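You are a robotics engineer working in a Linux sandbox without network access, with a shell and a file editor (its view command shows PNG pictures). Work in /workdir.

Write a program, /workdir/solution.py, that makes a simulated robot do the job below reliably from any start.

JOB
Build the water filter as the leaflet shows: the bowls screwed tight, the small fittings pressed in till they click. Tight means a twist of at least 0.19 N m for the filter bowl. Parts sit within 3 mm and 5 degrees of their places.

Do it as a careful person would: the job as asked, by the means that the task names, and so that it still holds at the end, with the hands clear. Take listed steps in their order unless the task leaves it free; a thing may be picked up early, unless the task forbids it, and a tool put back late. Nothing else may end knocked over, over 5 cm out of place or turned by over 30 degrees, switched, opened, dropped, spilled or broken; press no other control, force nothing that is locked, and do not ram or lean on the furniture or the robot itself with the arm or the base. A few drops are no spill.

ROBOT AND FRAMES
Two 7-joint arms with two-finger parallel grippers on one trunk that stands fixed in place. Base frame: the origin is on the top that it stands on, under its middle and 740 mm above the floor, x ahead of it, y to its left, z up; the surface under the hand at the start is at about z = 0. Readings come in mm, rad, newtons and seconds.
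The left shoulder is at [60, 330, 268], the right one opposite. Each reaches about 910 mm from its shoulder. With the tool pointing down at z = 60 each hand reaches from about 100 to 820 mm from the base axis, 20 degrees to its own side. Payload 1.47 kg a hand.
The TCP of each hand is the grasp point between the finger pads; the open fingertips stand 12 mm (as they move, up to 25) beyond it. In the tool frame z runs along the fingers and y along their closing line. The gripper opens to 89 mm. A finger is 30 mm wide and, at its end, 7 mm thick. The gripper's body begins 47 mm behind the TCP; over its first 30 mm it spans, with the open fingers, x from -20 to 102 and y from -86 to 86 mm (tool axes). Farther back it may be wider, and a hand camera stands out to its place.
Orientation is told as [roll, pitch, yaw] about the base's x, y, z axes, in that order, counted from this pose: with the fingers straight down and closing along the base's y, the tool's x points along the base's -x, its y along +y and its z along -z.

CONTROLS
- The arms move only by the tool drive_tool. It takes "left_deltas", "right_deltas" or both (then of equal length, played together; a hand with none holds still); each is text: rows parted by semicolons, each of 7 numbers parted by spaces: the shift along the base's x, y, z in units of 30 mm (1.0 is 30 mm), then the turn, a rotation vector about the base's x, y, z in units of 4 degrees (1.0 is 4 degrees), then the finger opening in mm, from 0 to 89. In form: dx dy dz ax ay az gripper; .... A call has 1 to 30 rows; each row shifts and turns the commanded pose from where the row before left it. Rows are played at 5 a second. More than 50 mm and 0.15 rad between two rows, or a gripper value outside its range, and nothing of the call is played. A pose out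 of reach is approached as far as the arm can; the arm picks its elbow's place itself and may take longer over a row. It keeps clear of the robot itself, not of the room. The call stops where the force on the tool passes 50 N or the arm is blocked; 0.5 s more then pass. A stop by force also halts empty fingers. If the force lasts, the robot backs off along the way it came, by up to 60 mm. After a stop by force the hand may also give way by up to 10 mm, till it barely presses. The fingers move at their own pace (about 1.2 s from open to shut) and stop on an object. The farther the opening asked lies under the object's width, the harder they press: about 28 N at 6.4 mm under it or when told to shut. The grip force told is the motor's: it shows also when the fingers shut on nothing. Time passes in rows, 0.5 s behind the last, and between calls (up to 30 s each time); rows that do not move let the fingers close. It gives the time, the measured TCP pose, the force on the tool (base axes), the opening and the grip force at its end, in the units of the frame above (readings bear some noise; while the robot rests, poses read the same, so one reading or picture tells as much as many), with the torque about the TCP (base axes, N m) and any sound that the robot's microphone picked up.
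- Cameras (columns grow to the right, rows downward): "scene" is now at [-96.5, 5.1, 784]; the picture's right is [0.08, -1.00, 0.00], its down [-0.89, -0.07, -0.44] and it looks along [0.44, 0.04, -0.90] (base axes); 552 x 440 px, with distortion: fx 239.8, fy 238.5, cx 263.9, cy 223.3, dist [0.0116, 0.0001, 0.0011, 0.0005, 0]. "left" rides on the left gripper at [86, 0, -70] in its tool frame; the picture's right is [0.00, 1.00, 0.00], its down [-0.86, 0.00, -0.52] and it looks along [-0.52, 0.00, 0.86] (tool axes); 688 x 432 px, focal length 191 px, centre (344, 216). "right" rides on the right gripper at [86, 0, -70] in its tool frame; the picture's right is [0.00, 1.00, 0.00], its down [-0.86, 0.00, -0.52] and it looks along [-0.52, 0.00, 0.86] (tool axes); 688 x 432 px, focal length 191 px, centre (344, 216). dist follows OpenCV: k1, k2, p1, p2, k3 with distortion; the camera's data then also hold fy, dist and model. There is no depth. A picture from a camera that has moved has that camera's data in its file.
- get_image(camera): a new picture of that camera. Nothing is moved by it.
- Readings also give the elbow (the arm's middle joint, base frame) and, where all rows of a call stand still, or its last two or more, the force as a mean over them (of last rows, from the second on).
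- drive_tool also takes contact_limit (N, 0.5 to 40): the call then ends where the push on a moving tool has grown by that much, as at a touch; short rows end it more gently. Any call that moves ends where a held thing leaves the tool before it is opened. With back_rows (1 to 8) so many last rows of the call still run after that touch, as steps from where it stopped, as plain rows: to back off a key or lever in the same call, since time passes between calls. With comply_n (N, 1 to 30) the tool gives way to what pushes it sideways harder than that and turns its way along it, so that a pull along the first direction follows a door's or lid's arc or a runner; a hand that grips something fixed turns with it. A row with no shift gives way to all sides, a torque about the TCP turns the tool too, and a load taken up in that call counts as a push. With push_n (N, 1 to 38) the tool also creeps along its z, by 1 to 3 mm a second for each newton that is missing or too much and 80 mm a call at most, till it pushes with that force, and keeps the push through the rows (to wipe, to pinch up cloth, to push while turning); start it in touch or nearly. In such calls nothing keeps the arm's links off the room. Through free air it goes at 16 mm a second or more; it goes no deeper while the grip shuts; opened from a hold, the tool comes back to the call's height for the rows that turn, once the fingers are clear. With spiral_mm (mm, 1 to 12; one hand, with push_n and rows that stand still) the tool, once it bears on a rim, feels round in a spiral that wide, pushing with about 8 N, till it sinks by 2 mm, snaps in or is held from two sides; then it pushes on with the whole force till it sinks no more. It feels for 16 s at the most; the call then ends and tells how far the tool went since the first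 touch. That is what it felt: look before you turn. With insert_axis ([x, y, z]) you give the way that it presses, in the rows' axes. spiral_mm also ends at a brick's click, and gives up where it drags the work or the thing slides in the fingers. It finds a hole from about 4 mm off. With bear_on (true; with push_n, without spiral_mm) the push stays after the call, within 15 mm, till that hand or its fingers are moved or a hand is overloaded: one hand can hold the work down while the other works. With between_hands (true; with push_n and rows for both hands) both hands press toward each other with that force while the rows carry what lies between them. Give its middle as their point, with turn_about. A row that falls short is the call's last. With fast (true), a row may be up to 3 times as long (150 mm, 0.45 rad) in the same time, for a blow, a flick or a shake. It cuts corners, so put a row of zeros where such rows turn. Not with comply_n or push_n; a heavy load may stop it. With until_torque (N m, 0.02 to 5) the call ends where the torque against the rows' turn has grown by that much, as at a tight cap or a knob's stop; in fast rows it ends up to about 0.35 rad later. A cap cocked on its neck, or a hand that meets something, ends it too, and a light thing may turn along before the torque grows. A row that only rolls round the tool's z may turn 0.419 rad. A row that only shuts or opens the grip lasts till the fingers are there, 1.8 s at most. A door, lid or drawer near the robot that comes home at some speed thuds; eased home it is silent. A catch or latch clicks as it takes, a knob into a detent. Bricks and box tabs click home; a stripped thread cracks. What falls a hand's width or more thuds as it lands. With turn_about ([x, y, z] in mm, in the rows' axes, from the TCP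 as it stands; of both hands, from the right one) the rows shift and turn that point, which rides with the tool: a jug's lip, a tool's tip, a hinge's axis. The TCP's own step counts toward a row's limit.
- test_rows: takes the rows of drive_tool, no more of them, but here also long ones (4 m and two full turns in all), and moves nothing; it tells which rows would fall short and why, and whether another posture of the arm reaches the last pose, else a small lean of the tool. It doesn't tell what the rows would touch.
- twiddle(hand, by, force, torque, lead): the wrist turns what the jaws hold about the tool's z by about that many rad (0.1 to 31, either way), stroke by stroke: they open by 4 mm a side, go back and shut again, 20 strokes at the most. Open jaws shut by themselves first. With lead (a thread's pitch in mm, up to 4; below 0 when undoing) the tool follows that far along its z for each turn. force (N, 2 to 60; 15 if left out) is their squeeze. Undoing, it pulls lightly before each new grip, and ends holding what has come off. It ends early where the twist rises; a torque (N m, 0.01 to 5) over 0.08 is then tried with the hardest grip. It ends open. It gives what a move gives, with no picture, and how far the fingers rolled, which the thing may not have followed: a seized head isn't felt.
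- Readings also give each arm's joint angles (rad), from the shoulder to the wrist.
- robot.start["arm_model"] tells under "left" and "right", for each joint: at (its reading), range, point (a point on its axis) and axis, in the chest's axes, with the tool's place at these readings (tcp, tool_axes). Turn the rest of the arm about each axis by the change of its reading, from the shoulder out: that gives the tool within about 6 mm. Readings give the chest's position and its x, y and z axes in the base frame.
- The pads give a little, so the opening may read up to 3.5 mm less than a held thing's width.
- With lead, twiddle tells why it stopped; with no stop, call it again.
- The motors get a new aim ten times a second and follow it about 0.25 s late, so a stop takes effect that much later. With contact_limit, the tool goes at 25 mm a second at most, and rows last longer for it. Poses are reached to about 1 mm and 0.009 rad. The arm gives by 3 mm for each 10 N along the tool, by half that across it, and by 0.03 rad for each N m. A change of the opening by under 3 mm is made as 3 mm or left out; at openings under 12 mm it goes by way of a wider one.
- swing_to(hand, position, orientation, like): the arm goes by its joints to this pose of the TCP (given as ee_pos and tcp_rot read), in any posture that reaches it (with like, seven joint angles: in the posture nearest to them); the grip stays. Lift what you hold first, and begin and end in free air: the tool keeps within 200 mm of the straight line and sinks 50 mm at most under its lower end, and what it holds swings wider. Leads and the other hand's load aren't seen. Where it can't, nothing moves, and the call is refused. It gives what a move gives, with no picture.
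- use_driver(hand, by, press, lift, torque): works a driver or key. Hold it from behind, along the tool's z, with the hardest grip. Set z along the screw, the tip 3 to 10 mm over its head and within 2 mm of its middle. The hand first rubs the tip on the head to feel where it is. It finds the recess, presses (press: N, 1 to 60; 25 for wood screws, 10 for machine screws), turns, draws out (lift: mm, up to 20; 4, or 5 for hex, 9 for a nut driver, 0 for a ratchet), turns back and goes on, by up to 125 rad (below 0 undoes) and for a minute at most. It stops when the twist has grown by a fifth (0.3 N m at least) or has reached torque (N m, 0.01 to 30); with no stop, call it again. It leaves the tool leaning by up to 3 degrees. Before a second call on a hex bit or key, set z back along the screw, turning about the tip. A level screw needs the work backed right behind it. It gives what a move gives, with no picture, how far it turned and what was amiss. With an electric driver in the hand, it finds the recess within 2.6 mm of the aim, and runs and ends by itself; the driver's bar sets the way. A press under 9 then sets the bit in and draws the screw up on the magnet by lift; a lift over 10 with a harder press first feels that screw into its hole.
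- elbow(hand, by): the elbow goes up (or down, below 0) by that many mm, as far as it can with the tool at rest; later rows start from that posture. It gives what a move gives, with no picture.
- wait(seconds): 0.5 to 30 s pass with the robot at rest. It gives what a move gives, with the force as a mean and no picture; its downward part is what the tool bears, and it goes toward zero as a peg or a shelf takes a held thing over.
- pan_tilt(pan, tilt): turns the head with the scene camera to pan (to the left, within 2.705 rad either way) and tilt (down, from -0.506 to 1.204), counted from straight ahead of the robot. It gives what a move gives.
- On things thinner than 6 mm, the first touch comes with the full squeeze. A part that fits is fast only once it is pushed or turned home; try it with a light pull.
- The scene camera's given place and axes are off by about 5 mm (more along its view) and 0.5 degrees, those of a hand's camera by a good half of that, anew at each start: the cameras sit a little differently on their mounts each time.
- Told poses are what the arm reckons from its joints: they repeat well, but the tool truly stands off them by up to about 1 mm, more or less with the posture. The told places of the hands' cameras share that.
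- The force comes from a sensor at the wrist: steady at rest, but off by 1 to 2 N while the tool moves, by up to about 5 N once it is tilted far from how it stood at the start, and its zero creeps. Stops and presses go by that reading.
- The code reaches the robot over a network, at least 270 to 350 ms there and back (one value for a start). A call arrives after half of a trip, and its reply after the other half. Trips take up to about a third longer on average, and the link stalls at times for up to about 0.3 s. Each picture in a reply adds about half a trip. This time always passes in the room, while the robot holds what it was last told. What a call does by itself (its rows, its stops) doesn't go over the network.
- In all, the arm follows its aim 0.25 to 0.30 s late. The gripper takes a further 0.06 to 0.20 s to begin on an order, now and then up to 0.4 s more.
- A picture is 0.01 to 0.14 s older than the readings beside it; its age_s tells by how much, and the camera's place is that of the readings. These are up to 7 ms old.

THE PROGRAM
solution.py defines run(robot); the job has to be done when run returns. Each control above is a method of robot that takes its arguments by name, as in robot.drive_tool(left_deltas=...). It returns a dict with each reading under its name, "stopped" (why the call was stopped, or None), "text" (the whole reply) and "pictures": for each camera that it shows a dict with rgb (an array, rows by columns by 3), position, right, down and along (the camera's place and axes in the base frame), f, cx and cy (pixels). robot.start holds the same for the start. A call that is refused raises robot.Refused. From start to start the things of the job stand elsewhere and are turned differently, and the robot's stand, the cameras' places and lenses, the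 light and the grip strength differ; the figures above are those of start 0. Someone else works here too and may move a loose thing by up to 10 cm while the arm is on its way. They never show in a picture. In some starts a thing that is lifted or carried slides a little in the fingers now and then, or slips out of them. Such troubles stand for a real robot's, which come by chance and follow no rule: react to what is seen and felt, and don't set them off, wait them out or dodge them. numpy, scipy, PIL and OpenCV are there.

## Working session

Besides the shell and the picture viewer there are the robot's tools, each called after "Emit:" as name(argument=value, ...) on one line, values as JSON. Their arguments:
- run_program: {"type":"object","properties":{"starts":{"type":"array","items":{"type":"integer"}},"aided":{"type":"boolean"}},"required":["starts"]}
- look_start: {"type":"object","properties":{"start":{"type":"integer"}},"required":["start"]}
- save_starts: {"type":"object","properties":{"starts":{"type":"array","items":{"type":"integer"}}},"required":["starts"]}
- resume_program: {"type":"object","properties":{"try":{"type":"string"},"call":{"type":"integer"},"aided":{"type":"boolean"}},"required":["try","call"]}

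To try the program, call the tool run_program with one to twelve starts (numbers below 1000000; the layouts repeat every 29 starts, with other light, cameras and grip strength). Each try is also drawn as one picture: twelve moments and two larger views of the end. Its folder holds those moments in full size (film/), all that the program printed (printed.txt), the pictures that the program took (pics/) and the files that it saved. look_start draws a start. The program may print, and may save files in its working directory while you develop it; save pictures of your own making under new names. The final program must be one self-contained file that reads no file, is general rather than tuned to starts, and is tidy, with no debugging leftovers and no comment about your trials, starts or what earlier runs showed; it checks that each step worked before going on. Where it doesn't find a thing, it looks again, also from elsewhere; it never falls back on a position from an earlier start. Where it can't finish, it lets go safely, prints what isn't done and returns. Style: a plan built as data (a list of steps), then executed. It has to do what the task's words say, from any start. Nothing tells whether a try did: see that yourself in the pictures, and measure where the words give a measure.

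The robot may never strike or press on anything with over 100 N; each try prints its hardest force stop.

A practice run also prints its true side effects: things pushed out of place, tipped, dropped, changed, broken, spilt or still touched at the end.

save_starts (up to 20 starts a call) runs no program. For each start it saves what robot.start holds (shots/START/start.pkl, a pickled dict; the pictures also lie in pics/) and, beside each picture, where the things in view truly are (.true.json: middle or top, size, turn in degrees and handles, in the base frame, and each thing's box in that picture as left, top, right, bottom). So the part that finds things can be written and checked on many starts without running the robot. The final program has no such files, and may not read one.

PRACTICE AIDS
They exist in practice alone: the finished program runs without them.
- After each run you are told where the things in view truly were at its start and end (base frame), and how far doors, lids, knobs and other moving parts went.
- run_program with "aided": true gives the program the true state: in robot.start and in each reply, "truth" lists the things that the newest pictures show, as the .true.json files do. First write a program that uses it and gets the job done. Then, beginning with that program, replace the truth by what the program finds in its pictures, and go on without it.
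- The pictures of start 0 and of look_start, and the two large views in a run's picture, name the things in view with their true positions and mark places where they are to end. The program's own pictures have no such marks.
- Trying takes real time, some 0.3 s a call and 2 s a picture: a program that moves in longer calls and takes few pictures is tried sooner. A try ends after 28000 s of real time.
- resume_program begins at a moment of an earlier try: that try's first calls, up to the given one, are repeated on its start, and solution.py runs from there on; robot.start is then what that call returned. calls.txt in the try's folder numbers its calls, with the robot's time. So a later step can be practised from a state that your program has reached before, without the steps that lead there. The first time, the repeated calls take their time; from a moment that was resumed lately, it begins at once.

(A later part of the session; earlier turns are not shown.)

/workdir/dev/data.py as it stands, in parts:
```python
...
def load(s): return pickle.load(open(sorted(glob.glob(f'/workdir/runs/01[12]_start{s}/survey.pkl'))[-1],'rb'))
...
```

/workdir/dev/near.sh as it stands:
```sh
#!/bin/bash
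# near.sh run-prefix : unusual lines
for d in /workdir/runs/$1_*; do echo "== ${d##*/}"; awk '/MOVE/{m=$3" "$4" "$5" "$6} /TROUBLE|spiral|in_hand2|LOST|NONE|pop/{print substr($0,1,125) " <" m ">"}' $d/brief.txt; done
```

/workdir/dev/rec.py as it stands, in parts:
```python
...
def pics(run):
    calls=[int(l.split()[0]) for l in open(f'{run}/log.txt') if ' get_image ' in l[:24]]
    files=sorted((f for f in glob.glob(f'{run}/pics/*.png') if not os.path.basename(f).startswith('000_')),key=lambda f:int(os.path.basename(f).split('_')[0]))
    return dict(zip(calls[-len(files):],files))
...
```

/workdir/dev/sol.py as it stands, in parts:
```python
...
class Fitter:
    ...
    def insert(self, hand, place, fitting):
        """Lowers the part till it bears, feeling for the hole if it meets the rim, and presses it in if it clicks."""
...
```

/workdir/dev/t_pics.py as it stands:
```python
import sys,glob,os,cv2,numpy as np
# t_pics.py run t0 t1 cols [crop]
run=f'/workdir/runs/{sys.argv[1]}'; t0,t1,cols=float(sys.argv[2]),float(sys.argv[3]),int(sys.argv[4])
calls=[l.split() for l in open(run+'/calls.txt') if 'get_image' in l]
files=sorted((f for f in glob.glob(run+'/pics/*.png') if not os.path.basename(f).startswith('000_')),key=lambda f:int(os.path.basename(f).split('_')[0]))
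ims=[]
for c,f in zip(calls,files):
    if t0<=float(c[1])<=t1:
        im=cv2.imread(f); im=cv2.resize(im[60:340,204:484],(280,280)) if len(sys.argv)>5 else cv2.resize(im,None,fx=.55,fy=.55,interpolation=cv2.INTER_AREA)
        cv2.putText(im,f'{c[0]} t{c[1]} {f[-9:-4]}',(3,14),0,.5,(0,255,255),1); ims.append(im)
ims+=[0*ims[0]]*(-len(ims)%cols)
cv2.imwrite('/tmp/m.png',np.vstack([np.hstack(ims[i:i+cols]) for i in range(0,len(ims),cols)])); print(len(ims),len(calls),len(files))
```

```bash
cd /workdir; bash dev/near.sh 024 | cut -c1-190; cat dev/harness.py | head -120
```

```text
== 024_start119
[92]   in_hand2 0.53/183 0.78/183 [-0.2  0.1  0.1][ 0.   0.2 -0. ] err[-0.4  0.1 -0.5] tilt0/0 <white cartridge left 38>52@0>
[313]   in_hand2 0.80/291 0.88/291 [-2.4  0.3  1.2][-0.1  1.9 -0.1] err[-0.5  1.6 -0.1] tilt2/2 <bowl right 41>60@-60 cam>
== 024_start121
== 024_start122
[453] TROUBLE the inlet elbow is not where it was <inlet elbow left 0>0@120>
== 024_start125
[60]   in_hand2 0.42/225 0.94/235 [-0.5 -0.2 20.6][ 0.1  1.1 -0. ] err[-0.7  0.1 -1.4] tilt1/2 <black cartridge right 0>0@-92>
[98] TROUBLE the left hand has lost what it held <white cartridge left 15>15@-45>
[199] TROUBLE no way to take the white cartridge was found <bowl left 0>0@-90 cam>
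[238] TROUBLE no way to take the white cartridge was found <bowl left 0>0@-90 cam>
[268] TROUBLE no way to take the white cartridge was found <bowl left 0>0@-90 cam>
[298] TROUBLE no way to take the white cartridge was found <bowl left 0>0@-90 cam>
[328] TROUBLE no way to take the white cartridge was found <bowl left 0>0@-90 cam>
[358] TROUBLE no way to take the white cartridge was found <bowl left 0>0@-90 cam>
== 024_start130
[177] TROUBLE the left hand has lost what it held <bowl left 38>52@0 cam>
[372] TROUBLE the right hand has lost what it held <bowl right 38>52@-45 cam>
[520] TROUBLE the left hand has lost what it held <flush stopper left 0>0@120>
[575] TROUBLE the left hand has lost what it held <flush stopper left 30>15@-150>
[731]   in_hand2 0.63/101 0.74/96 [-1.1  0.1 -4.4][-0.   5.7 -0. ] err[-0.4 -0.5 -2.1] tilt3/4 yaw0 <inlet elbow left 29>30@-0>
[744] TROUBLE the inlet elbow sits in the fingers so that they would not fit in <inlet elbow left 29>30@-0>
[824]   in_hand2 0.84/130 0.84/130 [ 1.   0.3 -0.4][-0.1  0.7  0.1] err[-0.9  0.2  0. ] tilt1/2 yaw0 <inlet elbow left 46>52@0>
== 024_start135
[502] TROUBLE the right hand has lost what it held <inlet elbow right 60>30@-60>
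[592] TROUBLE the left hand has lost what it held <flow knob left 0>0@38>
== 024_start137
[152] TROUBLE the orange cartridge has not stayed in its place <orange cartridge right 15>15@45>
[551]   spiral [-0.9  0.2  0.1] F [0.5 0.4 0. ] gap 35.6 [] <inlet elbow right 60>30@-135>
[649] TROUBLE the left hand has lost what it held <spout left 29>30@-90 cam>
[721]   in_hand2 0.41/316 0.41/316 [ 1.9 -0.2 -1.5][ 0.   1.6 -0. ] err[ -4.6   0.7 -14. ] tilt91/94 <spout right 18>0@90 cam>
[774]   spiral [-0.3 -1.3  7.7] F [1.9 0.5 7.1] gap 10.0 [] <spout right 63>30@-135 cam>
[785]   in_hand2 0.51/283 0.51/283 [-1.6 -0.  -0.2][-0.  -0.2 -0. ] err[-2.  -2.3 -2.2] tilt0/2 yaw-12 <spout right 63>30@-135 cam>
[796]   spiral [0.4 0.7 6.4] F [ 1.6 -0.6  7.2] gap 10.0 [] <spout right 63>30@-135 cam>
[801] TROUBLE the spout is not where it was <spout right 63>30@-135 cam>
== 024_start143
[137] TROUBLE the bowl is not where it was <bowl right 0>0@120 cam>
import sys,os,json,pickle,time,traceback,re,shutil
sys.path.insert(0,'/workdir/dev')
import sol
from sol import *
np.set_printoptions(precision=1,suppress=True,linewidth=220)
LIMIT=7
class Spy:
    def __init__(s,r,start): s.r=r; s.start=start; s.Refused=r.Refused; s.n=0; s.truth=[]; s.pic=None; s.alltruth=[]; s.log=open('log.txt','w')
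    def __getattr__(s,name):
        def f(**k):
            s.n+=1
            try: x=getattr(s.r,name)(**k)
            except s.Refused as e: s.log.write(f'{s.n} {name} REFUSED {e}\n'); raise
            if 'truth' in x and name=='get_image': s.truth=x['truth']
            if name=='get_image': s.alltruth=s.alltruth[-11:]+[x.get('truth') or []]; s.pic=(s.n,k['camera']); x['pictures'][k['camera']]['n']=s.n
            h=k.get('hand') or ('left' if 'left_deltas' in k else 'right' if 'right_deltas' in k else None)
            opt={a:b for a,b in k.items() if a not in('left_deltas','right_deltas','position','orientation','like','hand')}
            line=f'{s.n} t{x.get("time",0):.0f} {name} {h or ""} {opt or ""}'
            if h:
                if name=='drive_tool': rows=k[h+'_deltas'].split(';'); line+=f' rows{len(rows)} g{rows[0].split()[-1][:4]}'
                line+=f' p{np.array(x[h+"_ee_pos"])} r{np.array(x[h+"_tcp_rot"])/DEG} F{np.array(x[h+"_ft_force"])} M{x[h+"_moment"]} gap{x[h+"_finger_gap"]}/{x[h+"_gripper_force"]}'
                if name=='swing_to': line+=' dq%.2f'%np.abs(np.array(x[h+'_joint angles'])-k['like']).max()
            line+=' '+' || '.join(l for l in x['text'].split('\n') if l and not re.match(r'(time|left_|right_|chest|head pan|truth|(left|right) joints allow|picture|camera)',l))[:420]*(name!='get_image')
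            s.log.write(line+'\n'); s.log.flush(); return x
        return f
def err(spy,part,P):
    key=part.name.split()[-1] if 'cartr' not in part.name else part.name
    ts=[t for t in spy.truth if key in t['name']]
    if not ts: return ''
    c=apply(P,[part.kind.middle+(1.85*Z if part.kind is KNOB else 0)])[0]; t=min(ts,key=lambda t:np.linalg.norm(t['centre']-c))
    tilt=angle_between(P[:3,2],Z)/DEG
    yaw='' if part.kind.round or tilt>20 else ' yaw%.0f'%((np.arctan2(P[1,0],P[0,0])/DEG-90-t['yaw']+180)%360-180)
    return f'err{c-t["centre"]} tilt{tilt:.0f}/{t["tilt"]}{yaw}'
def delta(a,b,at=None):
    at=np.zeros(3) if at is None else at
    return f'{apply(a,[at])[0]-apply(b,[at])[0]}{rotvec(a[:3,:3]@b[:3,:3].T)/DEG}'
def state(f):
    b=f.bench
    return dict(base=b.base,board=b.board,leaflet=b.leaflet,parts=[{k:v for k,v in vars(p).items() if k!='kind'} for p in b.parts],hands=[(h.mount,h.opening) for h in f.body.hands],
                active=f.body.active.name,doubt=f.in_doubt,readings={k:v for k,v in f.body.readings.items() if k not in('pictures','truth')})
def restore(f,st):
    b=f.bench; b.base,b.board,b.leaflet=st['base'],st['board'],st['leaflet']; f.in_doubt=st['doubt']
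    for p,d in zip(b.parts,st['parts']): vars(p).update(d)
    for h,(m,o) in zip(f.body.hands,st['hands']): h.mount,h.opening=m,o; f.body.active=h if h.name==st['active'] else f.body.active
def run(robot):
    t0=time.time(); st=None; start=robot.start; shutil.copy('/workdir/dev/sol.py','sol_copy.py')
    if 'arm_model' not in start or start['time']>1:
        cfg=json.load(open('/workdir/dev/resume.json')); st=pickle.load(open(f'/workdir/runs/{cfg["try"]}/state_{cfg["call"]}.pkl','rb')); start=st['readings']
    spy=Spy(robot,start); F=[]; T=[]; notes=open('notes.pkl','wb')
    if st: spy.n=cfg['call']
    brief=open('brief.txt','w')
    def say(*a,loud=False):
        line=f'[{spy.n}] '+' '.join(map(str,a)); spy.log.write('#### '+line+'\n'); brief.write(line+'\n'); brief.flush()
        if loud: print(line,flush=True)
    def note(what,**k):
        p=k.get('part'); h=k.get('hand'); v=k.get('view')
        if v is not None:
            pickle.dump(dict(what=what,n=v.picture['n'],cam=spy.pic[1],frame=v.frame,robot=v.robot._fields(),f=v.f,more=[(w.picture['n'],w.frame,w.robot._fields()) for w in k.get('views',[])[:-1]],state=state(F[0]),part=p and F[0].bench.parts.index(p),truth=spy.truth,
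                        **{a:(tuple(b) if a=='found' else [tuple(x) for x in b] if a=='fits' else b) for a,b in k.items() if a in('found','fits','before','held','tool','known','goal')}),notes); notes.flush()
        if what=='begin':
            F.append(k['fitter'])
            if st: restore(F[0],st)
        elif what=='state': pickle.dump(state(F[0]),open(f'state_{spy.n}.pkl','wb'))
        elif what=='move':
            m=k['move']; A,B=m.start@m.grasp,m.goal@m.grasp
            say('MOVE',p.name,m.hand.name,'%.0f>%.0f@%.0f'%(np.arccos(-A[2,2].clip(-1,1))/DEG,np.arccos(-B[2,2].clip(-1,1))/DEG,np.arctan2(-B[1,2],-B[0,2])/DEG),'cam','up' if A[2,0]>0 else 'low','w',m.width,m.start[:3,3].round(),'->',m.goal[:3,3].round(),'final' if k['final'] else 'via','t%.0f cpu%.0f'%(F[0].body.readings['time'],time.process_time()))
        elif what in('recheck','top','round','confirm'): f=k['found']; say(' ',what,p.name if what=='round' else '','%.2f/%d'%(f.match,f.seen),delta(f.pose,k['before'],p.kind.middle),err(spy,p,f.pose))
        elif what=='in_hand':
            f=max(k['fits'],key=lambda f:f.match); f=k['fits'][-1]; say('  in_hand'+'2'*(len(k['views'])>1),*['%.2f/%d'%(f.match,f.seen) for f in k['fits']],delta(inverse(k['tool'])@f.pose,k['held'],p.kind.middle),err(spy,p,f.pose))
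        elif what=='sight': f=k['found']; say('  sight %.2f/%d'%(f.match,f.seen),delta(f.pose@inverse(k['known'])@k['goal'],k['goal']))
        elif what=='grip': say('  grip gap',h.gap,'off',(h.tool-k['pick'])[:3,3],'F',h.force)
        elif what in('down','spiral','press','squeeze'): say(' ',what,(h.tool-k['place'])[:3,3],'F',h.force,*['M',h.moment*100]*(what=='squeeze'),'gap',h.gap,F[0].body.sounds)
        elif what=='inspect':
            pickle.dump(dict(what='survey',near=F[0].bench.parts.index(p),before=k['before'],views=[(v.picture['n'],v.frame,v.robot._fields()) for v in k['views']],state=state(F[0]),truth=spy.alltruth),notes); notes.flush()
            keep=spy.truth; spy.truth=[t for ts in spy.alltruth[-3:] for t in ts]
            say('INSPECT',p.name,len(k['views']),'LOST' if p.pose is None else delta(p.pose,k['before'],p.kind.middle)+' '+err(spy,p,p.pose)); spy.truth=keep
        elif what=='trouble':
            say('TROUBLE',k['text']); T.append(1)
            if len(T)>=LIMIT: raise RuntimeError('too many troubles')
        elif what=='survey':
            pickle.dump(dict(what=what,views=[(v.picture['n'],v.frame,v.robot._fields()) for v in k['views']],state=state(F[0]),truth=spy.alltruth),notes); notes.flush()
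            b=F[0].bench; keep=spy.truth; spy.truth=[t for ts in spy.alltruth[-len(k['views']):] for t in ts]
            say('SURVEY',len(k['views']),'base',None if b.base is None else b.base[:3,3],'leaflet',b.leaflet is not None,'|',' | '.join(p.name[:6]+' '+('NONE' if p.pose is None else err(spy,p,p.pose)+'?'*(not p.certain)) for p in b.loose())); spy.truth=keep
        elif what=='stroke': say('  stroke %.1f'%k['turn'],k['firm'],h.tool[:3,3],'F',h.force,'M',h.moment[2])
        elif what=='end': say('END t%.0f cpu%.0f real%.0f rss%.0f'%(F[0].body.readings['time'],time.process_time(),time.time()-t0,__import__('resource').getrusage(0).ru_maxrss/1e3),loud=True)
        else: say(what,{a:b for a,b in k.items() if isinstance(b,(str,int,float,tuple))})
    sol.note=note
    if os.path.exists('/workdir/dev/opts.py'): exec(open('/workdir/dev/opts.py').read(),dict(vars(sol),sol=sol,START=int(os.getcwd().split('start')[-1])))
    try: sol.run(spy)
    except RuntimeError as e: say('ABORT',e,loud=True)
    except Exception: say(traceback.format_exc()[-700:],loud=True)
```

```bash
cd /workdir; awk -F'[][]' '$2>=125 && $2<=200' runs/024_start137/brief.txt | cut -c1-330; echo; awk -F'[][]' '$2>=630' runs/024_start137/brief.txt | cut -c1-200; cat runs/024_start137/printed.txt | tail -12 | cut -c1-300
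```

```text
[129]   recheck  0.97/110 [-0.3  0.3  0. ][ 0.4 -0.5 -0. ] err[1.7 0.1 0.1] tilt1/0
[129]   round bowl 0.90/236 [0.9 1.6 0.5][ 0.6 -0.   0. ] err[ 1.9 -0.2 -0.6] tilt89/90
[129]   round bowl 0.82/262 [ 0.2 -0.2  0.1][ 0.3 -0.2  0. ] err[ 1.9  0.3 -0.3] tilt0/0
[133]   recheck  0.96/129 [-0.1  0.2 -0.1][ 0.4 -0.7 -0.1] err[1.6 0.3 0.1] tilt1/0
[136]   grip gap 33.6 off [ 1.1 -0.5 -0.6] F [0.1 0.2 0.1]
[140]   in_hand 0.87/186 0.87/186 [ 0.1 -0.   0.7][ 0.   0.2 -0. ] err[ 0.7  1.1 -0.2] tilt0/0
[140]   sight 0.79/631 [-0.3 -1.4 -0.3][0.  0.  0.1]
[144]   in_hand 0.84/165 0.84/165 [0.  0.  0.7][ 0.   0.3 -0. ] err[ 1.3  1.7 -0.7] tilt0/0
[144]   sight 0.69/647 [-0.1 -1.6 -0.2][0. 0. 0.]
[147]   down [ 0.3  0.5 -0.2] F [-0.3 -0.1  0.5] gap 33.6 []
[152]   sight 0.80/496 [-0.1 -1.6 -0. ][0.  0.  0.1]
[152]   confirm  0.14/76 [-0.2 -0.6  0.1][-0.1 -0.1  0. ] err[  6.   -5.5 -90.9] tilt0/1
[152] TROUBLE the orange cartridge has not stayed in its place
[186] SURVEY 8 base [196.3 -14.7   8. ] leaflet True | bowl err[ 3.1 -0.3 -1.1] tilt90/90 | bowl err[ 0.2  1.5 -0. ] tilt90/90 | bowl err[ 2.   0.6 -0.4] tilt0/0 | orange err[2.7 0.  0.2] tilt84/84 | flow k err[1.5 1.2 0. ] tilt0/0 | flush  err[ 0.5 -1.2 -0.6] tilt180/180 | inlet  err[ 1.3 -0.6 -0.3] tilt90/90 | spout err[ 0.9  
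[186] MOVE orange cartridge left 39>45@-75 cam low w 35.0 [ 224. -415.   17.] -> [196. -97.  52.] final t363 cpu46
[192]   recheck  0.97/118 [-2.  -0.2 -0.2][ 0.2 -0.  -0.7] err[ 0.7 -0.2 -0. ] tilt83/84
[196]   recheck  0.91/146 [0.3 1.  0.4][ 0.  -0.   0.1] err[1.  1.  0.6] tilt84/84
[199]   grip gap 34.0 off [ 0.7  0.3 -1. ] F [-0.2  0.3  1. ]

[635] INSPECT spout 3 [-1.8 -3.  -1. ][ 1.8 -1.  -1.9] err[ 0.1  0.2 -2.2] tilt8/8 yaw1
[635] MOVE spout left 29>30@-90 cam up w 9.5 [354. -99.  10.] -> [ 219. -155.   42.] final t1361 cpu89
[640]   recheck  0.91/153 [-0.4 -0.1  0.1][ 0.   0.6 -0.6] err[-0.3  0.1 -2.1] tilt8/8 yaw-0
[644]   recheck  0.93/170 [ 0. -0.  0.][ 0.2 -0.2  0.1] err[-0.1  0.  -2.2] tilt8/8 yaw0
[647]   grip gap 10.0 off [ 0.9 -0.3  0.2] F [0.3 2.  0.6]
[649] TROUBLE the left hand has lost what it held
[685] SURVEY 8 base [196.1 -15.4   8. ] leaflet True | spout err[-11.7   4.4 -17.6] tilt91/94
[695] INSPECT spout 3 [2.  0.6 4.4][ 7.5  8.2 -0.3] err[ -9.7   5.  -13.1] tilt91/94
[695] MOVE spout right 18>0@90 cam up w 9.5 [342. -74.  18.] -> [ 478. -428.   10.] via t1502 cpu128
[699]   recheck  0.35/146 [ 4.2  2.3 -0. ][-0.8  0.9  1.9] err[ -5.5   7.3 -13.1] tilt90/94
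[703]   recheck  0.66/225 [-1.5 -1.   0.1][ 0.   0.3 -0.1] err[ -7.    6.3 -13.1] tilt90/94
[707]   grip gap 10.0 off [ 0.5 -0.8  0.9] F [ 1.3  0.3 -0.7]
[711]   in_hand 0.50/219 0.50/219 [ 2.1 -0.1 -1.1][0.  2.5 0. ] err[ -4.5   0.9 -14.3] tilt92/94
[721]   in_hand2 0.41/316 0.41/316 [ 1.9 -0.2 -1.5][ 0.   1.6 -0. ] err[ -4.6   0.7 -14. ] tilt91/94
[731]   in_hand 0.52/218 0.52/218 [ 0.2 -0.3 -0.7][0.  0.  0.1] err[ -4.6   0.6 -12.7] tilt90/93
[734]   down [ 0.  -0.   1.1] F [ 1.   0.4 -0.3] gap 10.0 []
[739]   recheck  0.54/223 [ 0.1  3.  -0. ][ 1.   0.8 -0.2] err[2.1 2.2 1.7] tilt91/93
[749] INSPECT spout 3 [-1.1 -2.7  0.8][ 0.8  3.1 -0.6] err[ 1.3  0.1 -0.5] tilt93/93
[749] MOVE spout right 63>30@-135 cam up w 9.5 [ 479. -427.   12.] -> [318. 261.  10.] via t1608 cpu139
[754]   recheck  0.60/177 [-1.1 -0.  -0.2][ 0.2 -0.  -0.5] err[ 0.1  0.1 -0.7] tilt94/93
[758]   recheck  0.69/152 [-0.2 -0.5 -0.1][0.3 0.4 0.4] err[-0.2 -0.4 -1. ] tilt94/93
[761]   grip gap 10.0 off [-0.1  0.1  0.7] F [ 1.   0.8 -0.3]
[766]   in_hand 0.59/110 0.59/110 [ 0.2 -0.2  0.1][-0.1  0.1  0.1] err[-0.5  0.2  0.3] tilt0/0 yaw-0
[766]   sight 0.96/65 [0.9 0.8 0. ][ 0.  -0.   0.1]
[770]   in_hand 0.65/110 0.65/110 [0.3 0.  0.3][-0.1 -0.2  0. ] err[0.2 0.2 0. ] tilt0/0 yaw0
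[770]   sight 0.93/82 [1.1 1.3 0.2][ 0.  -0.   0.1]
[773]   down [ 1.4  0.7 11.7] F [1.2 1.2 0.1] gap 10.0 []
[774]   spiral [-0.3 -1.3  7.7] F [1.9 0.5 7.1] gap 10.0 []
[777]   in_hand 0.42/114 0.42/114 [-0.   0.1  0. ][-0.2 -0.   0.1] err[-2.8 -3.3 -3.2] tilt0/2 yaw-12
[785]   in_hand2 0.51/283 0.51/283 [-1.6 -0.  -0.2][-0.  -0.2 -0. ] err[-2.  -2.3 -2.2] tilt0/2 yaw-12
[788]   sight 0.96/66 [0.3 0.8 0. ][ 0.  -0.   0.1]
[792]   in_hand 0.59/104 0.59/104 [-1.5  0.3 -0.6][-0.1 -0.8  0.1] err[-1.7 -1.5 -0.6] tilt1/2 yaw-12
[792]   sight 0.97/83 [1.2 1.1 0.2][ 0. -0.  0.]
[795]   down [ 1.   0.6 10.4] F [ 1.8  1.4 -0.2] gap 10.0 []
[796]   spiral [0.4 0.7 6.4] F [ 1.6 -0.6  7.2] gap 10.0 []
[801]   recheck  0.12/226 [-0.9 -4.2  0.1][ 1.   0.6 -6. ] err[-47.8 -16.7  69.4] tilt1/92 yaw43
[801] TROUBLE the spout is not where it was
[837] SURVEY 8 base [196.2 -15.5   8. ] leaflet True | spout err[-0.5  0.8 -2.3] tilt92/92
[847] INSPECT spout 3 [0.4 0.4 0. ][-0.  -0.  -0.7] err[-0.1  1.2 -2.3] tilt92/92
[847] MOVE spout left 12>0@-60 cam low w 9.5 [341. 317.  19.] -> [389. 374.  10.] via t1852 cpu172
[851]   recheck  0.62/210 [-0.2  0.6 -0.1][ 0.2 -0.7  0.5] err[-0.2  1.8 -2.3] tilt92/92
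[855]   recheck  0.67/291 [-0.4 -0.1  0. ][-0.7 -1.6 -0.1] err[-0.6  1.7 -2.1] tilt91/92
[858]   grip gap 10.0 off [-0.3 -0.5 -0. ] F [0.5 1.2 0.2]
[863]   in_hand 0.79/236 0.79/236 [ 0.2  0.3 -0.5][0.  0.3 0. ] err[ 0.4 -0.2 -2.2] tilt90/90
[867]   in_hand 0.56/236 0.56/236 [-1.5 -0.3  0.2][ 0.   0.6 -0. ] err[ 0.8 -2.  -2.6] tilt90/91
[870]   down [ 0.4  0.3 -0.9] F [-0.1  1.5  0.8] gap 10.0 []
[875]   recheck  0.59/243 [ 0.1  1.3 -0.4][-0.6  0.1 -1. ] err[ 1.5 -1.2 -0.5] tilt90/93
[885] INSPECT spout 3 [-1.2 -0.5 -0.4][ 0.6 -1.   1. ] err[ 1.2 -1.2 -0.8] tilt93/93
[885] MOVE spout left 63>30@-90 cam up w 9.5 [388. 375.  12.] -> [ 218. -155.   42.] final t1929 cpu177
[890]   recheck  0.48/178 [3.2 1.2 0.1][ 0.4 -0.1  0.3] err[ 4.4 -0.  -0.7] tilt93/93
[894]   recheck  0.55/154 [ 0.8 -0.2  0.1][ 0.2 -0.5  0.1] err[ 5.2 -0.1 -0.7] tilt93/93
[897]   grip gap 10.0 off [ 0.4 -0.1 -0.4] F [ 0.5 -0.1  0.9]
[902]   in_hand 0.77/105 0.77/105 [-2.1 -0.3 -0.4][-0.1 -0.7  0. ] err[ 0.6  1.9 -2.2] tilt1/0 yaw-0
[902]   sight 0.86/301 [-0.2  1.2  0. ][ 0. -0. -0.]
[906]   in_hand 0.66/107 0.66/107 [ 0.5 -0.2 -0.7][-0.1 -0.2  0.1] err[ 0.8 -0.5 -3.2] tilt1/1 yaw-1
[906]   sight 0.74/292 [-0.6  0.9  0.1][-0. -0. -0.]
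[909]   down [-0.3 -0.6 -2.5] F [1.2 0.8 0.9] gap 10.0 []
[914]   sight 0.87/295 [-0.4  1.6  0. ][ 0.   0.  -0.2]
[914]   confirm  0.79/213 [-2.3 -1.3 -1.4][ 0.2 -0.8  0. ] err[-0.6  0.9 -2.4] tilt1/2 yaw-1
[919]   sight 0.64/440 [-0.6 -2.2 -0.1][-0.   0.  -0.1]
[924]   squeeze [-0.  -0.3  1.8] F [1.3 1.7 2.6] M [-21.   2.   1.] gap 10.0 []
[925]   press [1.7 0.3 0.8] F [3.2 3.4 1.5] gap 10.0 ['snap']
[930]   sight 0.69/449 [-0.4 -2.4 -0. ][-0.  0.  0.]
[930]   confirm  0.77/190 [ 0.9  0.8 -0.8][-0.   0.1 -1.4] err[ 0.2 -0.5 -0.8] tilt0/0 yaw-1
[936] END t2032 cpu180 real3842 rss258
Trying again: the orange cartridge has not stayed in its place.
Trying again: the left hand has lost what it held.
Trying again: the spout is not where it was.
The filter is built.
[936] END t2032 cpu180 real3842 rss258
```

```bash
cd /workdir; sed -n '/^145 /,/^153 /p' runs/024_start137/log.txt | cut -c1-330; sed -n '/^771 /,/^776 /p;/^793 /,/^802 /p' runs/024_start137/log.txt | cut -c1-420; python3 dev/t_pics.py 024_start137 258 300 2; cp /tmp/m.png /tmp/m1.png;  python3 dev/t_pics.py 024_start137 1630 1735 3 c
```

```text
145 t291 drive_tool right  rows2 g0.00 p[201.1 -91.  127.1] r[   0.6  -15.3 -135.1] F[ 0.1  0.3 -0.6] M[-0.05, 0.03, 0.02] gap33.6/28.1 
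146 t292 drive_tool right {'contact_limit': 6.0} rows1 g0.00 p[201.4 -91.3 125.8] r[  -0.2  -15.3 -134.9] F[-0.1  0.2 -0.6] M[-0.02, 0.0, 0.02] gap33.6/27.5 
147 t296 drive_tool right {'contact_limit': 9.0} rows19 g0.00 p[201.6 -90.4 101.3] r[  -0.1  -15.3 -134.9] F[-0.3 -0.1  0.5] M[-0.03, -0.01, 0.02] gap33.6/28.2 stopped in row 16 (right hand): the force on the tool changed by as much as was asked; the commanded pose now lies on the row's line, as far along as the tool got
#### [147]   down [ 0.3  0.5 -0.2] F [-0.3 -0.1  0.5] gap 33.6 []
148 t298 drive_tool right  rows1 g51.0 p[201.6 -90.4 101.1] r[  -0.1  -15.3 -134.9] F[ 0.1  0.2 -0.5] M[-0.04, -0.01, 0.03] gap50.8/0.0 
149 t300 drive_tool right {'contact_limit': 10.0} rows5 g51.0 p[201.  -90.5 121.5] r[  -0.1  -15.2 -134.9] F[-0.2  0.2 -0.8] M[-0.05, -0.01, 0.03] gap50.8/0.1 
150 t301 drive_tool right  rows4 g51.0 p[202.2 -90.9 191.1] r[  -0.1  -15.2 -134.9] F[-0.1  0.1 -0.5] M[-0.02, 0.0, 0.01] gap50.8/0.1 
151 t303 wait  {'seconds': 0.5} 
152 t0 get_image  {'camera': 'right'} 
#### [152]   sight 0.80/496 [-0.1 -1.6 -0. ][0.  0.  0.1]
#### [152]   confirm  0.14/76 [-0.2 -0.6  0.1][-0.1 -0.1  0. ] err[  6.   -5.5 -90.9] tilt0/1
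#### [152] TROUBLE the orange cartridge has not stayed in its place
153 t307 drive_tool right {'contact_limit': 10.0} rows12 g51.0 p[208.9 -84.7 244.8] r[  -0.1  -15.2 -134.9] F[ 0.1  0.1 -0.7] M[-0.03, 0.03, 0.0] gap50.8/0.1 
771 t1661 drive_tool right  rows2 g0.00 p[304.  248.  106.8] r[ -0.2 -29.8  45. ] F[ 1.1  0.5 -1.2] M[-0.03, 0.14, 0.01] gap10.0/28.1 
772 t1662 drive_tool right {'contact_limit': 6.0} rows1 g0.00 p[305.  246.7 106.2] r[ -0.2 -29.8  45.6] F[ 1.   0.6 -1.2] M[-0.06, 0.14, 0.0] gap10.0/28.1 
773 t1665 drive_tool right {'contact_limit': 9.0} rows18 g0.00 p[306.  247.9  94.4] r[  0.1 -30.5  45.4] F[1.2 1.2 0.1] M[0.01, 0.12, 0.01] gap10.0/27.8 stopped in row 11 (right hand): the force on the tool changed by as much as was asked; the commanded pose now lies on the row's line, as far along as the tool got
#### [773]   down [ 1.4  0.7 11.7] F [1.2 1.2 0.1] gap 10.0 []
774 t1682 drive_tool right {'push_n': 9, 'spiral_mm': 4, 'insert_axis': [0, 0, -1]} rows1 g0.00 p[304.3 245.9  90.4] r[ -0.1 -30.9  43.9] F[1.9 0.5 7.1] M[0.11, -0.03, -0.01] gap10.0/28.0 the right tool went since the first touch: [-1.4, -1.8, -3.6]
#### [774]   spiral [-0.3 -1.3  7.7] F [1.9 0.5 7.1] gap 10.0 []
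775 t1685 drive_tool right {'contact_limit': 20.0} rows8 g0.00 p[303.2 243.9 116. ] r[ -0.1 -30.2  43.8] F[ 1.1  0.4 -1.3] M[-0.02, 0.15, 0.02] gap10.0/28.0 
776 t1686 wait  {'seconds': 0.5} 
793 t1718 drive_tool right  rows2 g0.00 p[303.3 245.1 104.8] r[ -0.4 -29.   45.5] F[ 0.9  0.4 -1.2] M[-0.02, 0.12, 0.0] gap10.0/28.1 
794 t1719 drive_tool right {'contact_limit': 6.0} rows1 g0.00 p[302.  245.4 104.5] r[ -0.4 -29.   45. ] F[ 1.1  0.2 -1.2] M[0.01, 0.13, 0.02] gap10.0/28.0 
795 t1722 drive_tool right {'contact_limit': 9.0} rows18 g0.00 p[303.9 245.7  91.1] r[  0.  -29.1  45.3] F[ 1.8  1.4 -0.2] M[0.05, 0.06, 0.0] gap10.0/27.9 stopped in row 12 (right hand): the force on the tool changed by as much as was asked; the commanded pose now lies on the row's line, as far along as the tool got
#### [795]   down [ 1.   0.6 10.4] F [ 1.8  1.4 -0.2] gap 10.0 []
796 t1740 drive_tool right {'push_n': 9, 'spiral_mm': 4, 'insert_axis': [0, 0, -1]} rows1 g0.00 p[303.3 245.8  87.1] r[ -0.2 -29.4  46.3] F[ 1.6 -0.6  7.2] M[0.02, 0.02, -0.03] gap10.0/28.4 the right tool went since the first touch: [0.2, 0.2, -4.1]
#### [796]   spiral [0.4 0.7 6.4] F [ 1.6 -0.6  7.2] gap 10.0 []
797 t1742 drive_tool right  rows1 g25.5 p[303.1 245.6  87.1] r[ -0.2 -29.4  46.3] F[ 1.2  0.5 -0.6] M[-0.02, 0.16, 0.01] gap26.0/0.1 
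798 t1744 drive_tool right {'contact_limit': 10.0} rows7 g25.5 p[297.5 238.8 115.5] r[ -0.1 -28.7  45.3] F[ 1.3  0.4 -0.8] M[0.01, 0.16, 0.01] gap26.0/0.1 
799 t1746 drive_tool right  rows5 g25.5 p[298.4 240.7 204.8] r[ -0.3 -29.3  46.5] F[ 1.2  0.5 -0.7] M[-0.02, 0.15, 0.01] gap26.0/0.0 
800 t1748 wait  {'seconds': 0.5} 
801 t0 get_image  {'camera': 'right'} 
#### [801]   recheck  0.12/226 [-0.9 -4.2  0.1][ 1.   0.6 -6. ] err[-47.8 -16.7  69.4] tilt1/92 yaw43
#### [801] TROUBLE the spout is not where it was
802 t1750 drive_tool right  rows1 g89.0 p[298.3 240.7 204.5] r[ -0.3 -29.3  46.5] F[ 1.2  0.6 -0.7] M[-0.03, 0.15, 0.0] gap88.8/0.0 
4 150 150
6 150 150
```

View /tmp/m1.png

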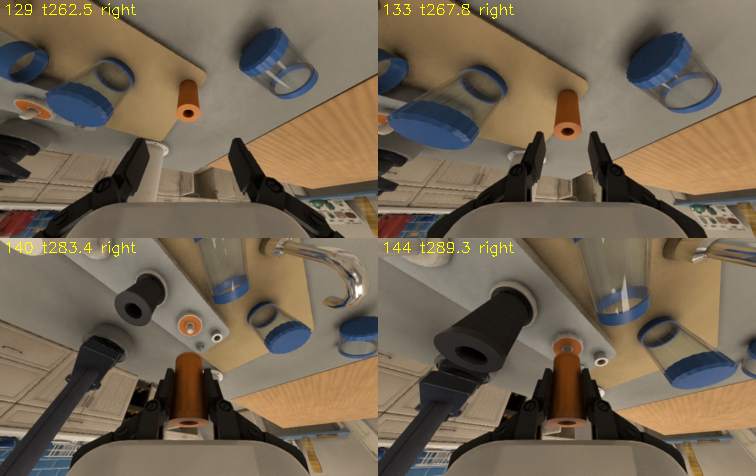

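View /tmp/m.png

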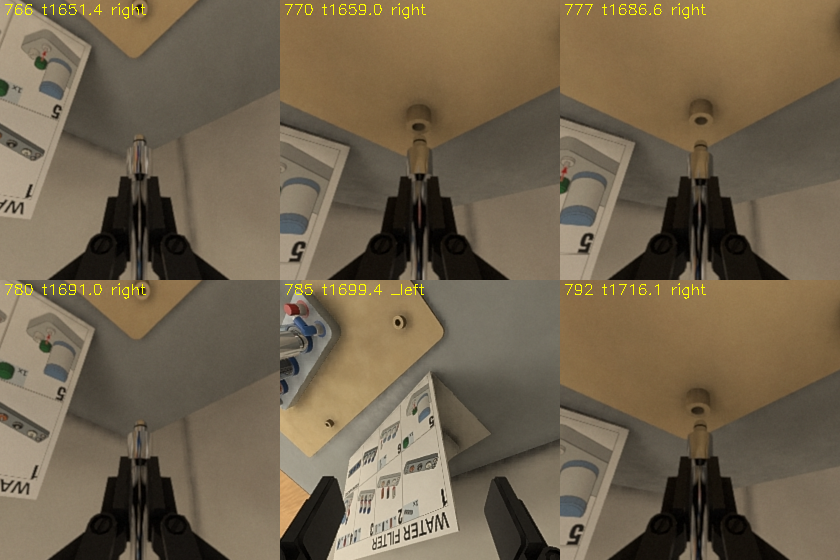

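```bash
cd /workdir; python3 - <<'E'
import sys; sys.path.insert(0,'dev')
from rec import *
p=pics('runs/024_start137')
ims=[cv2.imread(p[n]) for n in (144,152)]
cv2.imwrite('/tmp/m.png',np.hstack([cv2.resize(im[100:432,170:520],None,fx=1.6,fy=1.6) for im in ims]))
E
sed -n '/^153 /,/^166 /p' runs/024_start137/log.txt | cut -c1-260; grep -h "confirm" runs/02[1-4]*/brief.txt | awk '{split($3,a,"/"); if (a[1]<0.5) print}' | cut -c1-160
```

```text
153 t307 drive_tool right {'contact_limit': 10.0} rows12 g51.0 p[208.9 -84.7 244.8] r[  -0.1  -15.2 -134.9] F[ 0.1  0.1 -0.7] M[-0.03, 0.03, 0.0] gap50.8/0.1 
154 t308 drive_tool right  rows3 g51.0 p[208.2 -84.3 284.7] r[  -0.1  -15.4 -134.9] F[-0.1  0.3 -0.8] M[-0.05, 0.0, 0.02] gap50.8/0.1 
155 t310 drive_tool right  rows1 g89.0 p[208.1 -84.3 284.5] r[  -0.1  -15.4 -134.9] F[ 0.   0.2 -0.8] M[-0.05, 0.0, 0.01] gap88.8/0.1 
156 t312 swing_to right  p[ 281.7 -247.6  276.6] r[  4.8  -5.8 156.5] F[ 0.   0.1 -0.7] M[-0.01, 0.02, 0.01] gap88.8/0.1 dq0.01 
157 t313 swing_to right  p[ 249.9 -390.8  249.9] r[ 0.1 -0.3 89.6] F[ 0.1  0.2 -0.4] M[-0.03, 0.02, 0.01] gap88.8/0.1 dq0.01 heard: thud
158 t315 wait  {'seconds': 0.5} 
159 t0 get_image  {'camera': 'right'} 
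160 t318 swing_to right  p[ 283.  -267.7  252.2] r[   0.2   -0.1 -134.8] F[-0.1  0.1 -0.2] M[-0.02, -0.01, 0.01] gap88.8/0.1 dq0.01 
161 t322 swing_to right  p[ 235.4 -129.5  249.4] r[ 0.  -0.3  0.2] F[-0.1  0.2 -0.3] M[-0.02, -0.02, 0.01] gap88.8/0.0 dq0.02 
162 t323 wait  {'seconds': 0.5} 
163 t0 get_image  {'camera': 'right'} 
164 t328 swing_to right  p[ 344.7 -130.   249.9] r[  -0.1   -0.2 -180. ] F[-0.2  0.  -0.1] M[0.0, -0.02, 0.01] gap88.8/0.0 dq0.03 
165 t329 wait  {'seconds': 0.5} 
166 t0 get_image  {'camera': 'right'} 
[108]   confirm  0.47/113 [-0.5  0.5  0.4][-0.1  0.   0. ] err[-0.6  0.3  0.5] tilt0/180
[530]   confirm  0.46/56 [ 0.1  0.  -0.1][-0.  -0.   0.9] err[-1.4 -0.1  0. ] tilt0/0 yaw1
[842]   confirm  0.43/57 [-0.   0.2  0.1][-0.  -0.  -0.8] err[-0.4  0.1  0.2] tilt0/0 yaw0
[152]   confirm  0.14/76 [-0.2 -0.6  0.1][-0.1 -0.1  0. ] err[  6.   -5.5 -90.9] tilt0/1
```

View /tmp/m.png

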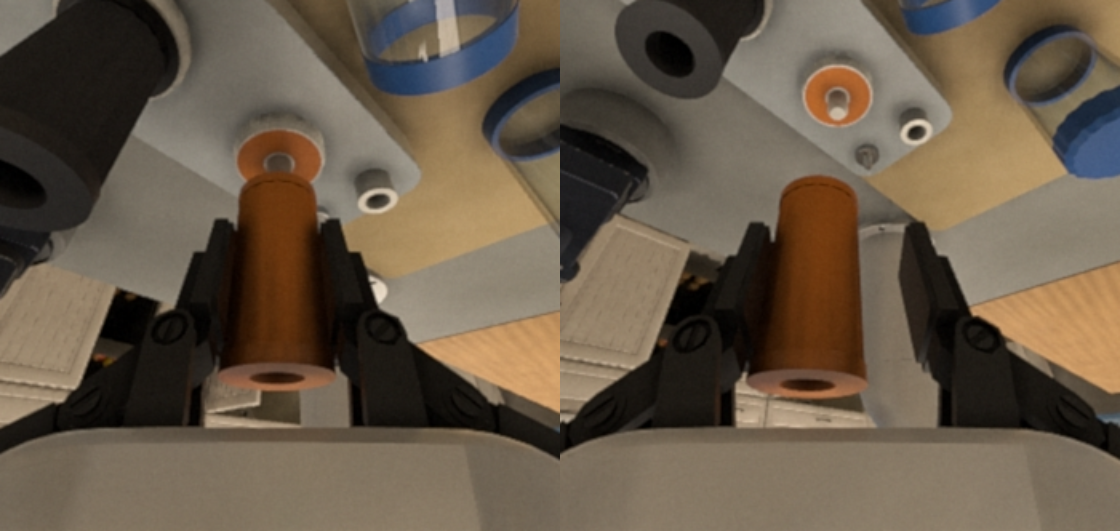

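```bash
cd /workdir; for d in runs/01[7-9]_* runs/02[0134]_*; do awk -v d=${d##*/} '/MOVE/{on=($0 ~ / 10\.\] via/); if(on){printf "\n%s %s", d, substr($0,1,95)}} on && /down|spiral|TROUBLE/{printf " | %s %s %s %s %s", $2,$3,$4,$5,$6}' $d/brief.txt 2>/dev/null; done | sed 's/  */ /g' | cut -c1-260; python3 - <<'E'
import json,glob
for s in (0,5,21):
    t=json.load(open(glob.glob(f'/workdir/shots/{s}/pics/*scene.true.json')[0]))
    t=t if isinstance(t,list) else t.get('things',t)
    print(s,[(x['name'],x.get('centre'),x.get('size')) for x in t if 'hold' in x['name'] or 'board' in x['name'] or 'spout' in x['name']])
E
```

```text
017_start37 [577] MOVE spout right 41>52@-75 cam up w 9.5 [421. -58. 19.] -> [404. -50. 10.] via t1248 cp | down [ 0.2 0.7 -0.3]
017_start50 [406] MOVE inlet elbow right 60>30@-45 cam up w 35.5 [ 328. -211. 16.] -> [318. 260. 10.] vi | down [-0.5 0.8 -0.1] F
017_start51 [614] MOVE spout right 36>52@-60 cam low w 9.5 [408. 378. 9.] -> [ 353. -100. 10.] via t139 | down [-0. -0.1 -0. ]
018_start55 [191] MOVE inlet elbow right 52>38@-90 cam up w 35.5 [370. 59. 16.] -> [403. -50. 10.] via t | down [ 0.8 0.3 -0.5]
021_start30 [401] MOVE inlet elbow right 60>30@-150 cam up w 35.5 [304. 309. 16.] -> [368. 311. 10.] via | TROUBLE the right hand has
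021_start30 [468] MOVE inlet elbow left 60>60@90 cam up w 0.0 [334. 328. 10.] -> [377. 371. 10.] via t104
021_start30 [726] MOVE inlet elbow left 60>30@-15 cam up w 35.5 [311. 428. 8.] -> [248. 321. 10.] via t1 | down [-0.1 -0. 13.1] F | spiral [-4.1 1.6 -1.4] F
021_start50 [430] MOVE inlet elbow right 60>30@-45 cam up w 35.5 [ 325. -211. 16.] -> [318. 260. 10.] vi | down [ 0. 0.8 -0.4]
021_start57 [528] MOVE inlet elbow right 60>30@-60 cam up w 35.5 [ 359. -196. 16.] -> [367. 311. 10.] vi | down [ 0.1 1. -1.
023_start102 [442] MOVE inlet elbow left 60>30@-15 cam up w 35.5 [390. 200. 16.] -> [368. 311. 10.] via t9 | down [-0. 0.5 -0.2] F
023_start104 [440] MOVE inlet elbow left 60>30@-45 cam up w 35.5 [334. 184. 16.] -> [317. 310. 10.] via t9 | down [-0.2 0.6 -0. ]
023_start112 [498] MOVE inlet elbow left 60>30@45 cam up w 35.5 [ 372. -181. 16.] -> [368. 361. 10.] via | TROUBLE the left hand has
023_start112 [564] MOVE inlet elbow right 45>45@-60 cam up w 35.5 [361. 373. 16.] -> [368. 361. 10.] via t | down [ 0.1 0.1 -0.5]
023_start87 [480] MOVE inlet elbow right 60>30@-120 cam up w 35.5 [ 316. -113. 16.] -> [368. 410. 10.] v | down [0.3 0.7 0.2] F
024_start119 [441] MOVE inlet elbow right 60>30@-90 cam up w 35.5 [ 332. -107. 16.] -> [368. 411. 10.] vi | down [-0.3 0.3 0.6] F
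024_start121 [398] MOVE inlet elbow right 60>30@-60 cam up w 35.5 [ 332. -207. 16.] -> [368. 311. 10.] vi | down [0.4 0.3 0. ]
024_start137 [695] MOVE spout right 18>0@90 cam up w 9.5 [342. -74. 18.] -> [ 478. -428. 10.] via t1502 c | down [ 0. -0. 1.1]
024_start137 [749] MOVE spout right 63>30@-135 cam up w 9.5 [ 479. -427. 12.] -> [318. 261. 10.] via t160 | down [ 1.4 0.7 11.7] | spiral [-0.3 -1.3 7.7] F | down [ 1. 0.6 10.4] | spiral [0.4 0.7 6.4] F | TROUBLE the spout is not
024_start137 [847] MOVE spout left 12>0@-60 cam low w 9.5 [341. 317. 19.] -> [389. 374. 10.] via t1852 cpu | down [ 0.4 0.3 -0.9]
0 [('filter spout', [403.0, 23.0, 76.0], [20.0, 67.0, 134.0]), ('beige work board', [308.0, 135.0, 12.0], [660.0, 260.0, 24.0])]
5 [('filter spout', [403.0, -77.0, 76.0], [20.0, 67.0, 134.0]), ('beige work board', [308.0, 35.0, 12.0], [660.0, 260.0, 24.0])]
21 [('filter spout', [353.0, -127.0, 76.0], [20.0, 67.0, 134.0]), ('beige work board', [258.0, -15.0, 12.0], [660.0, 260.0, 24.0])]
```

```bash
cd /workdir; cat > dev/drops.py <<'E'
import sys; sys.path.insert(0,'/workdir/dev')
from rec import *
np.set_printoptions(precision=0,suppress=True,linewidth=160)
for run in sorted(glob.glob('/workdir/runs/01[789]_*')+glob.glob('/workdir/runs/02*')):
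    if not os.path.exists(run+'/brief.txt'): continue
    L=open(run+'/brief.txt').read().split('\n'); mv=None; pend=None
    for l in L:
        if 'MOVE' in l: mv=l
        if 'lost what' in l or 'not stayed' in l: pend=(int(l[1:l.index(']')]),mv)
        if 'SURVEY' in l and pend:
            n=int(l[1:l.index(']')])
            try:
                a,b=(pickle.load(open(f'{run}/state_{k}.pkl','rb')) for k in (int(pend[1][1:pend[1].index(']')]),n))
                best=None
                for p,q in zip(a['parts'],b['parts']):
                    if p['name'] in pend[1] and p['pose'] is not None:
                        d=np.inf if q['pose'] is None else np.linalg.norm((p['pose']-q['pose'])[:2,3])
                        if best is None or d>best[0]: best=(d,p,q)
                d,p,q=best
                print(os.path.basename(run),p['name'],'base',a['base'][:2,3],p['pose'][:3,3],'->',None if q['pose'] is None else (q['pose'][:3,3],round(q['pose'][2,2],2)),'d%.0f'%d)
            except Exception as e: print(run,e)
            pend=None
E
OMP_NUM_THREADS=1 python3 dev/drops.py
```

```text
017_start34 flush stopper base [247.  33.] [463. 350.   9.] -> (array([451., 443.,  32.]), np.float64(-1.0)) d94
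017_start55 black cartridge base [247.  35.] [167. 258.  17.] -> (array([  4., 269.,  17.]), np.float64(-0.0)) d163
/workdir/runs/021_start30 [Errno 2] No such file or directory: '/workdir/runs/021_start30/state_459.pkl'
021_start30 inlet elbow base [248.  37.] [370. 353.  14.] -> (array([473., 254.,  18.]), np.float64(-0.14)) d143
021_start39 flush stopper base [247.  34.] [381.  39.  17.] -> (array([372., 123.,  17.]), np.float64(0.0)) d84
021_start45 white cartridge base [246.  86.] [ 164. -175.   17.] -> (array([ 148., -204.,   17.]), np.float64(-0.0)) d33
021_start45 orange cartridge base [246.  85.] [ 270. -333.   17.] -> (array([ 292., -284.,   17.]), np.float64(-0.0)) d53
021_start57 inlet elbow base [245.  35.] [164. 283.   8.] -> (array([184., 253.,  14.]), np.float64(0.11)) d36
023_start111 black cartridge base [246.  35.] [221. 262.   8.] -> (array([221., 263.,   8.]), np.float64(1.0)) d1
023_start112 orange cartridge base [246.  85.] [ 284. -261.   17.] -> (array([207., -80.,  25.]), np.float64(-0.0)) d197
023_start112 inlet elbow base [245.  85.] [ 372. -181.   16.] -> (array([361., 373.,  16.]), np.float64(-0.0)) d554
023_start87 orange cartridge base [246. 134.] [ 117. -182.   17.] -> (array([  81., -151.,   17.]), np.float64(-0.0)) d48
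024_start125 white cartridge base [196. -16.] [ 199. -229.    8.] -> (array([ 138., -277.,   27.]), np.float64(-0.13)) d78
024_start130 bowl base [246.  34.] [369. 148.  36.] -> (array([321.,  95.,  36.]), np.float64(-0.0)) d72
024_start130 bowl base [246.  36.] [ 261. -310.   28.] -> (array([ 168., -211.,   34.]), np.float64(-0.05)) d136
024_start130 flush stopper base [247.  35.] [418. 397.   9.] -> (array([577., 223.,   9.]), np.float64(0.0)) d236
024_start130 flush stopper base [247.  34.] [577. 223.   9.] -> (array([ 546., -294.,    9.]), np.float64(0.0)) d518
/workdir/runs/024_start135 [Errno 2] No such file or directory: '/workdir/runs/024_start135/state_541.pkl'
024_start135 flow knob base [245.  36.] [334.  23.   8.] -> (array([334.,  22.,   8.]), np.float64(1.0)) d1
024_start137 orange cartridge base [197. -11.] [ 349. -325.    8.] -> (array([ 224., -415.,   17.]), np.float64(0.11)) d154
/workdir/runs/024_start137 [Errno 2] No such file or directory: '/workdir/runs/024_start137/state_635.pkl'
```

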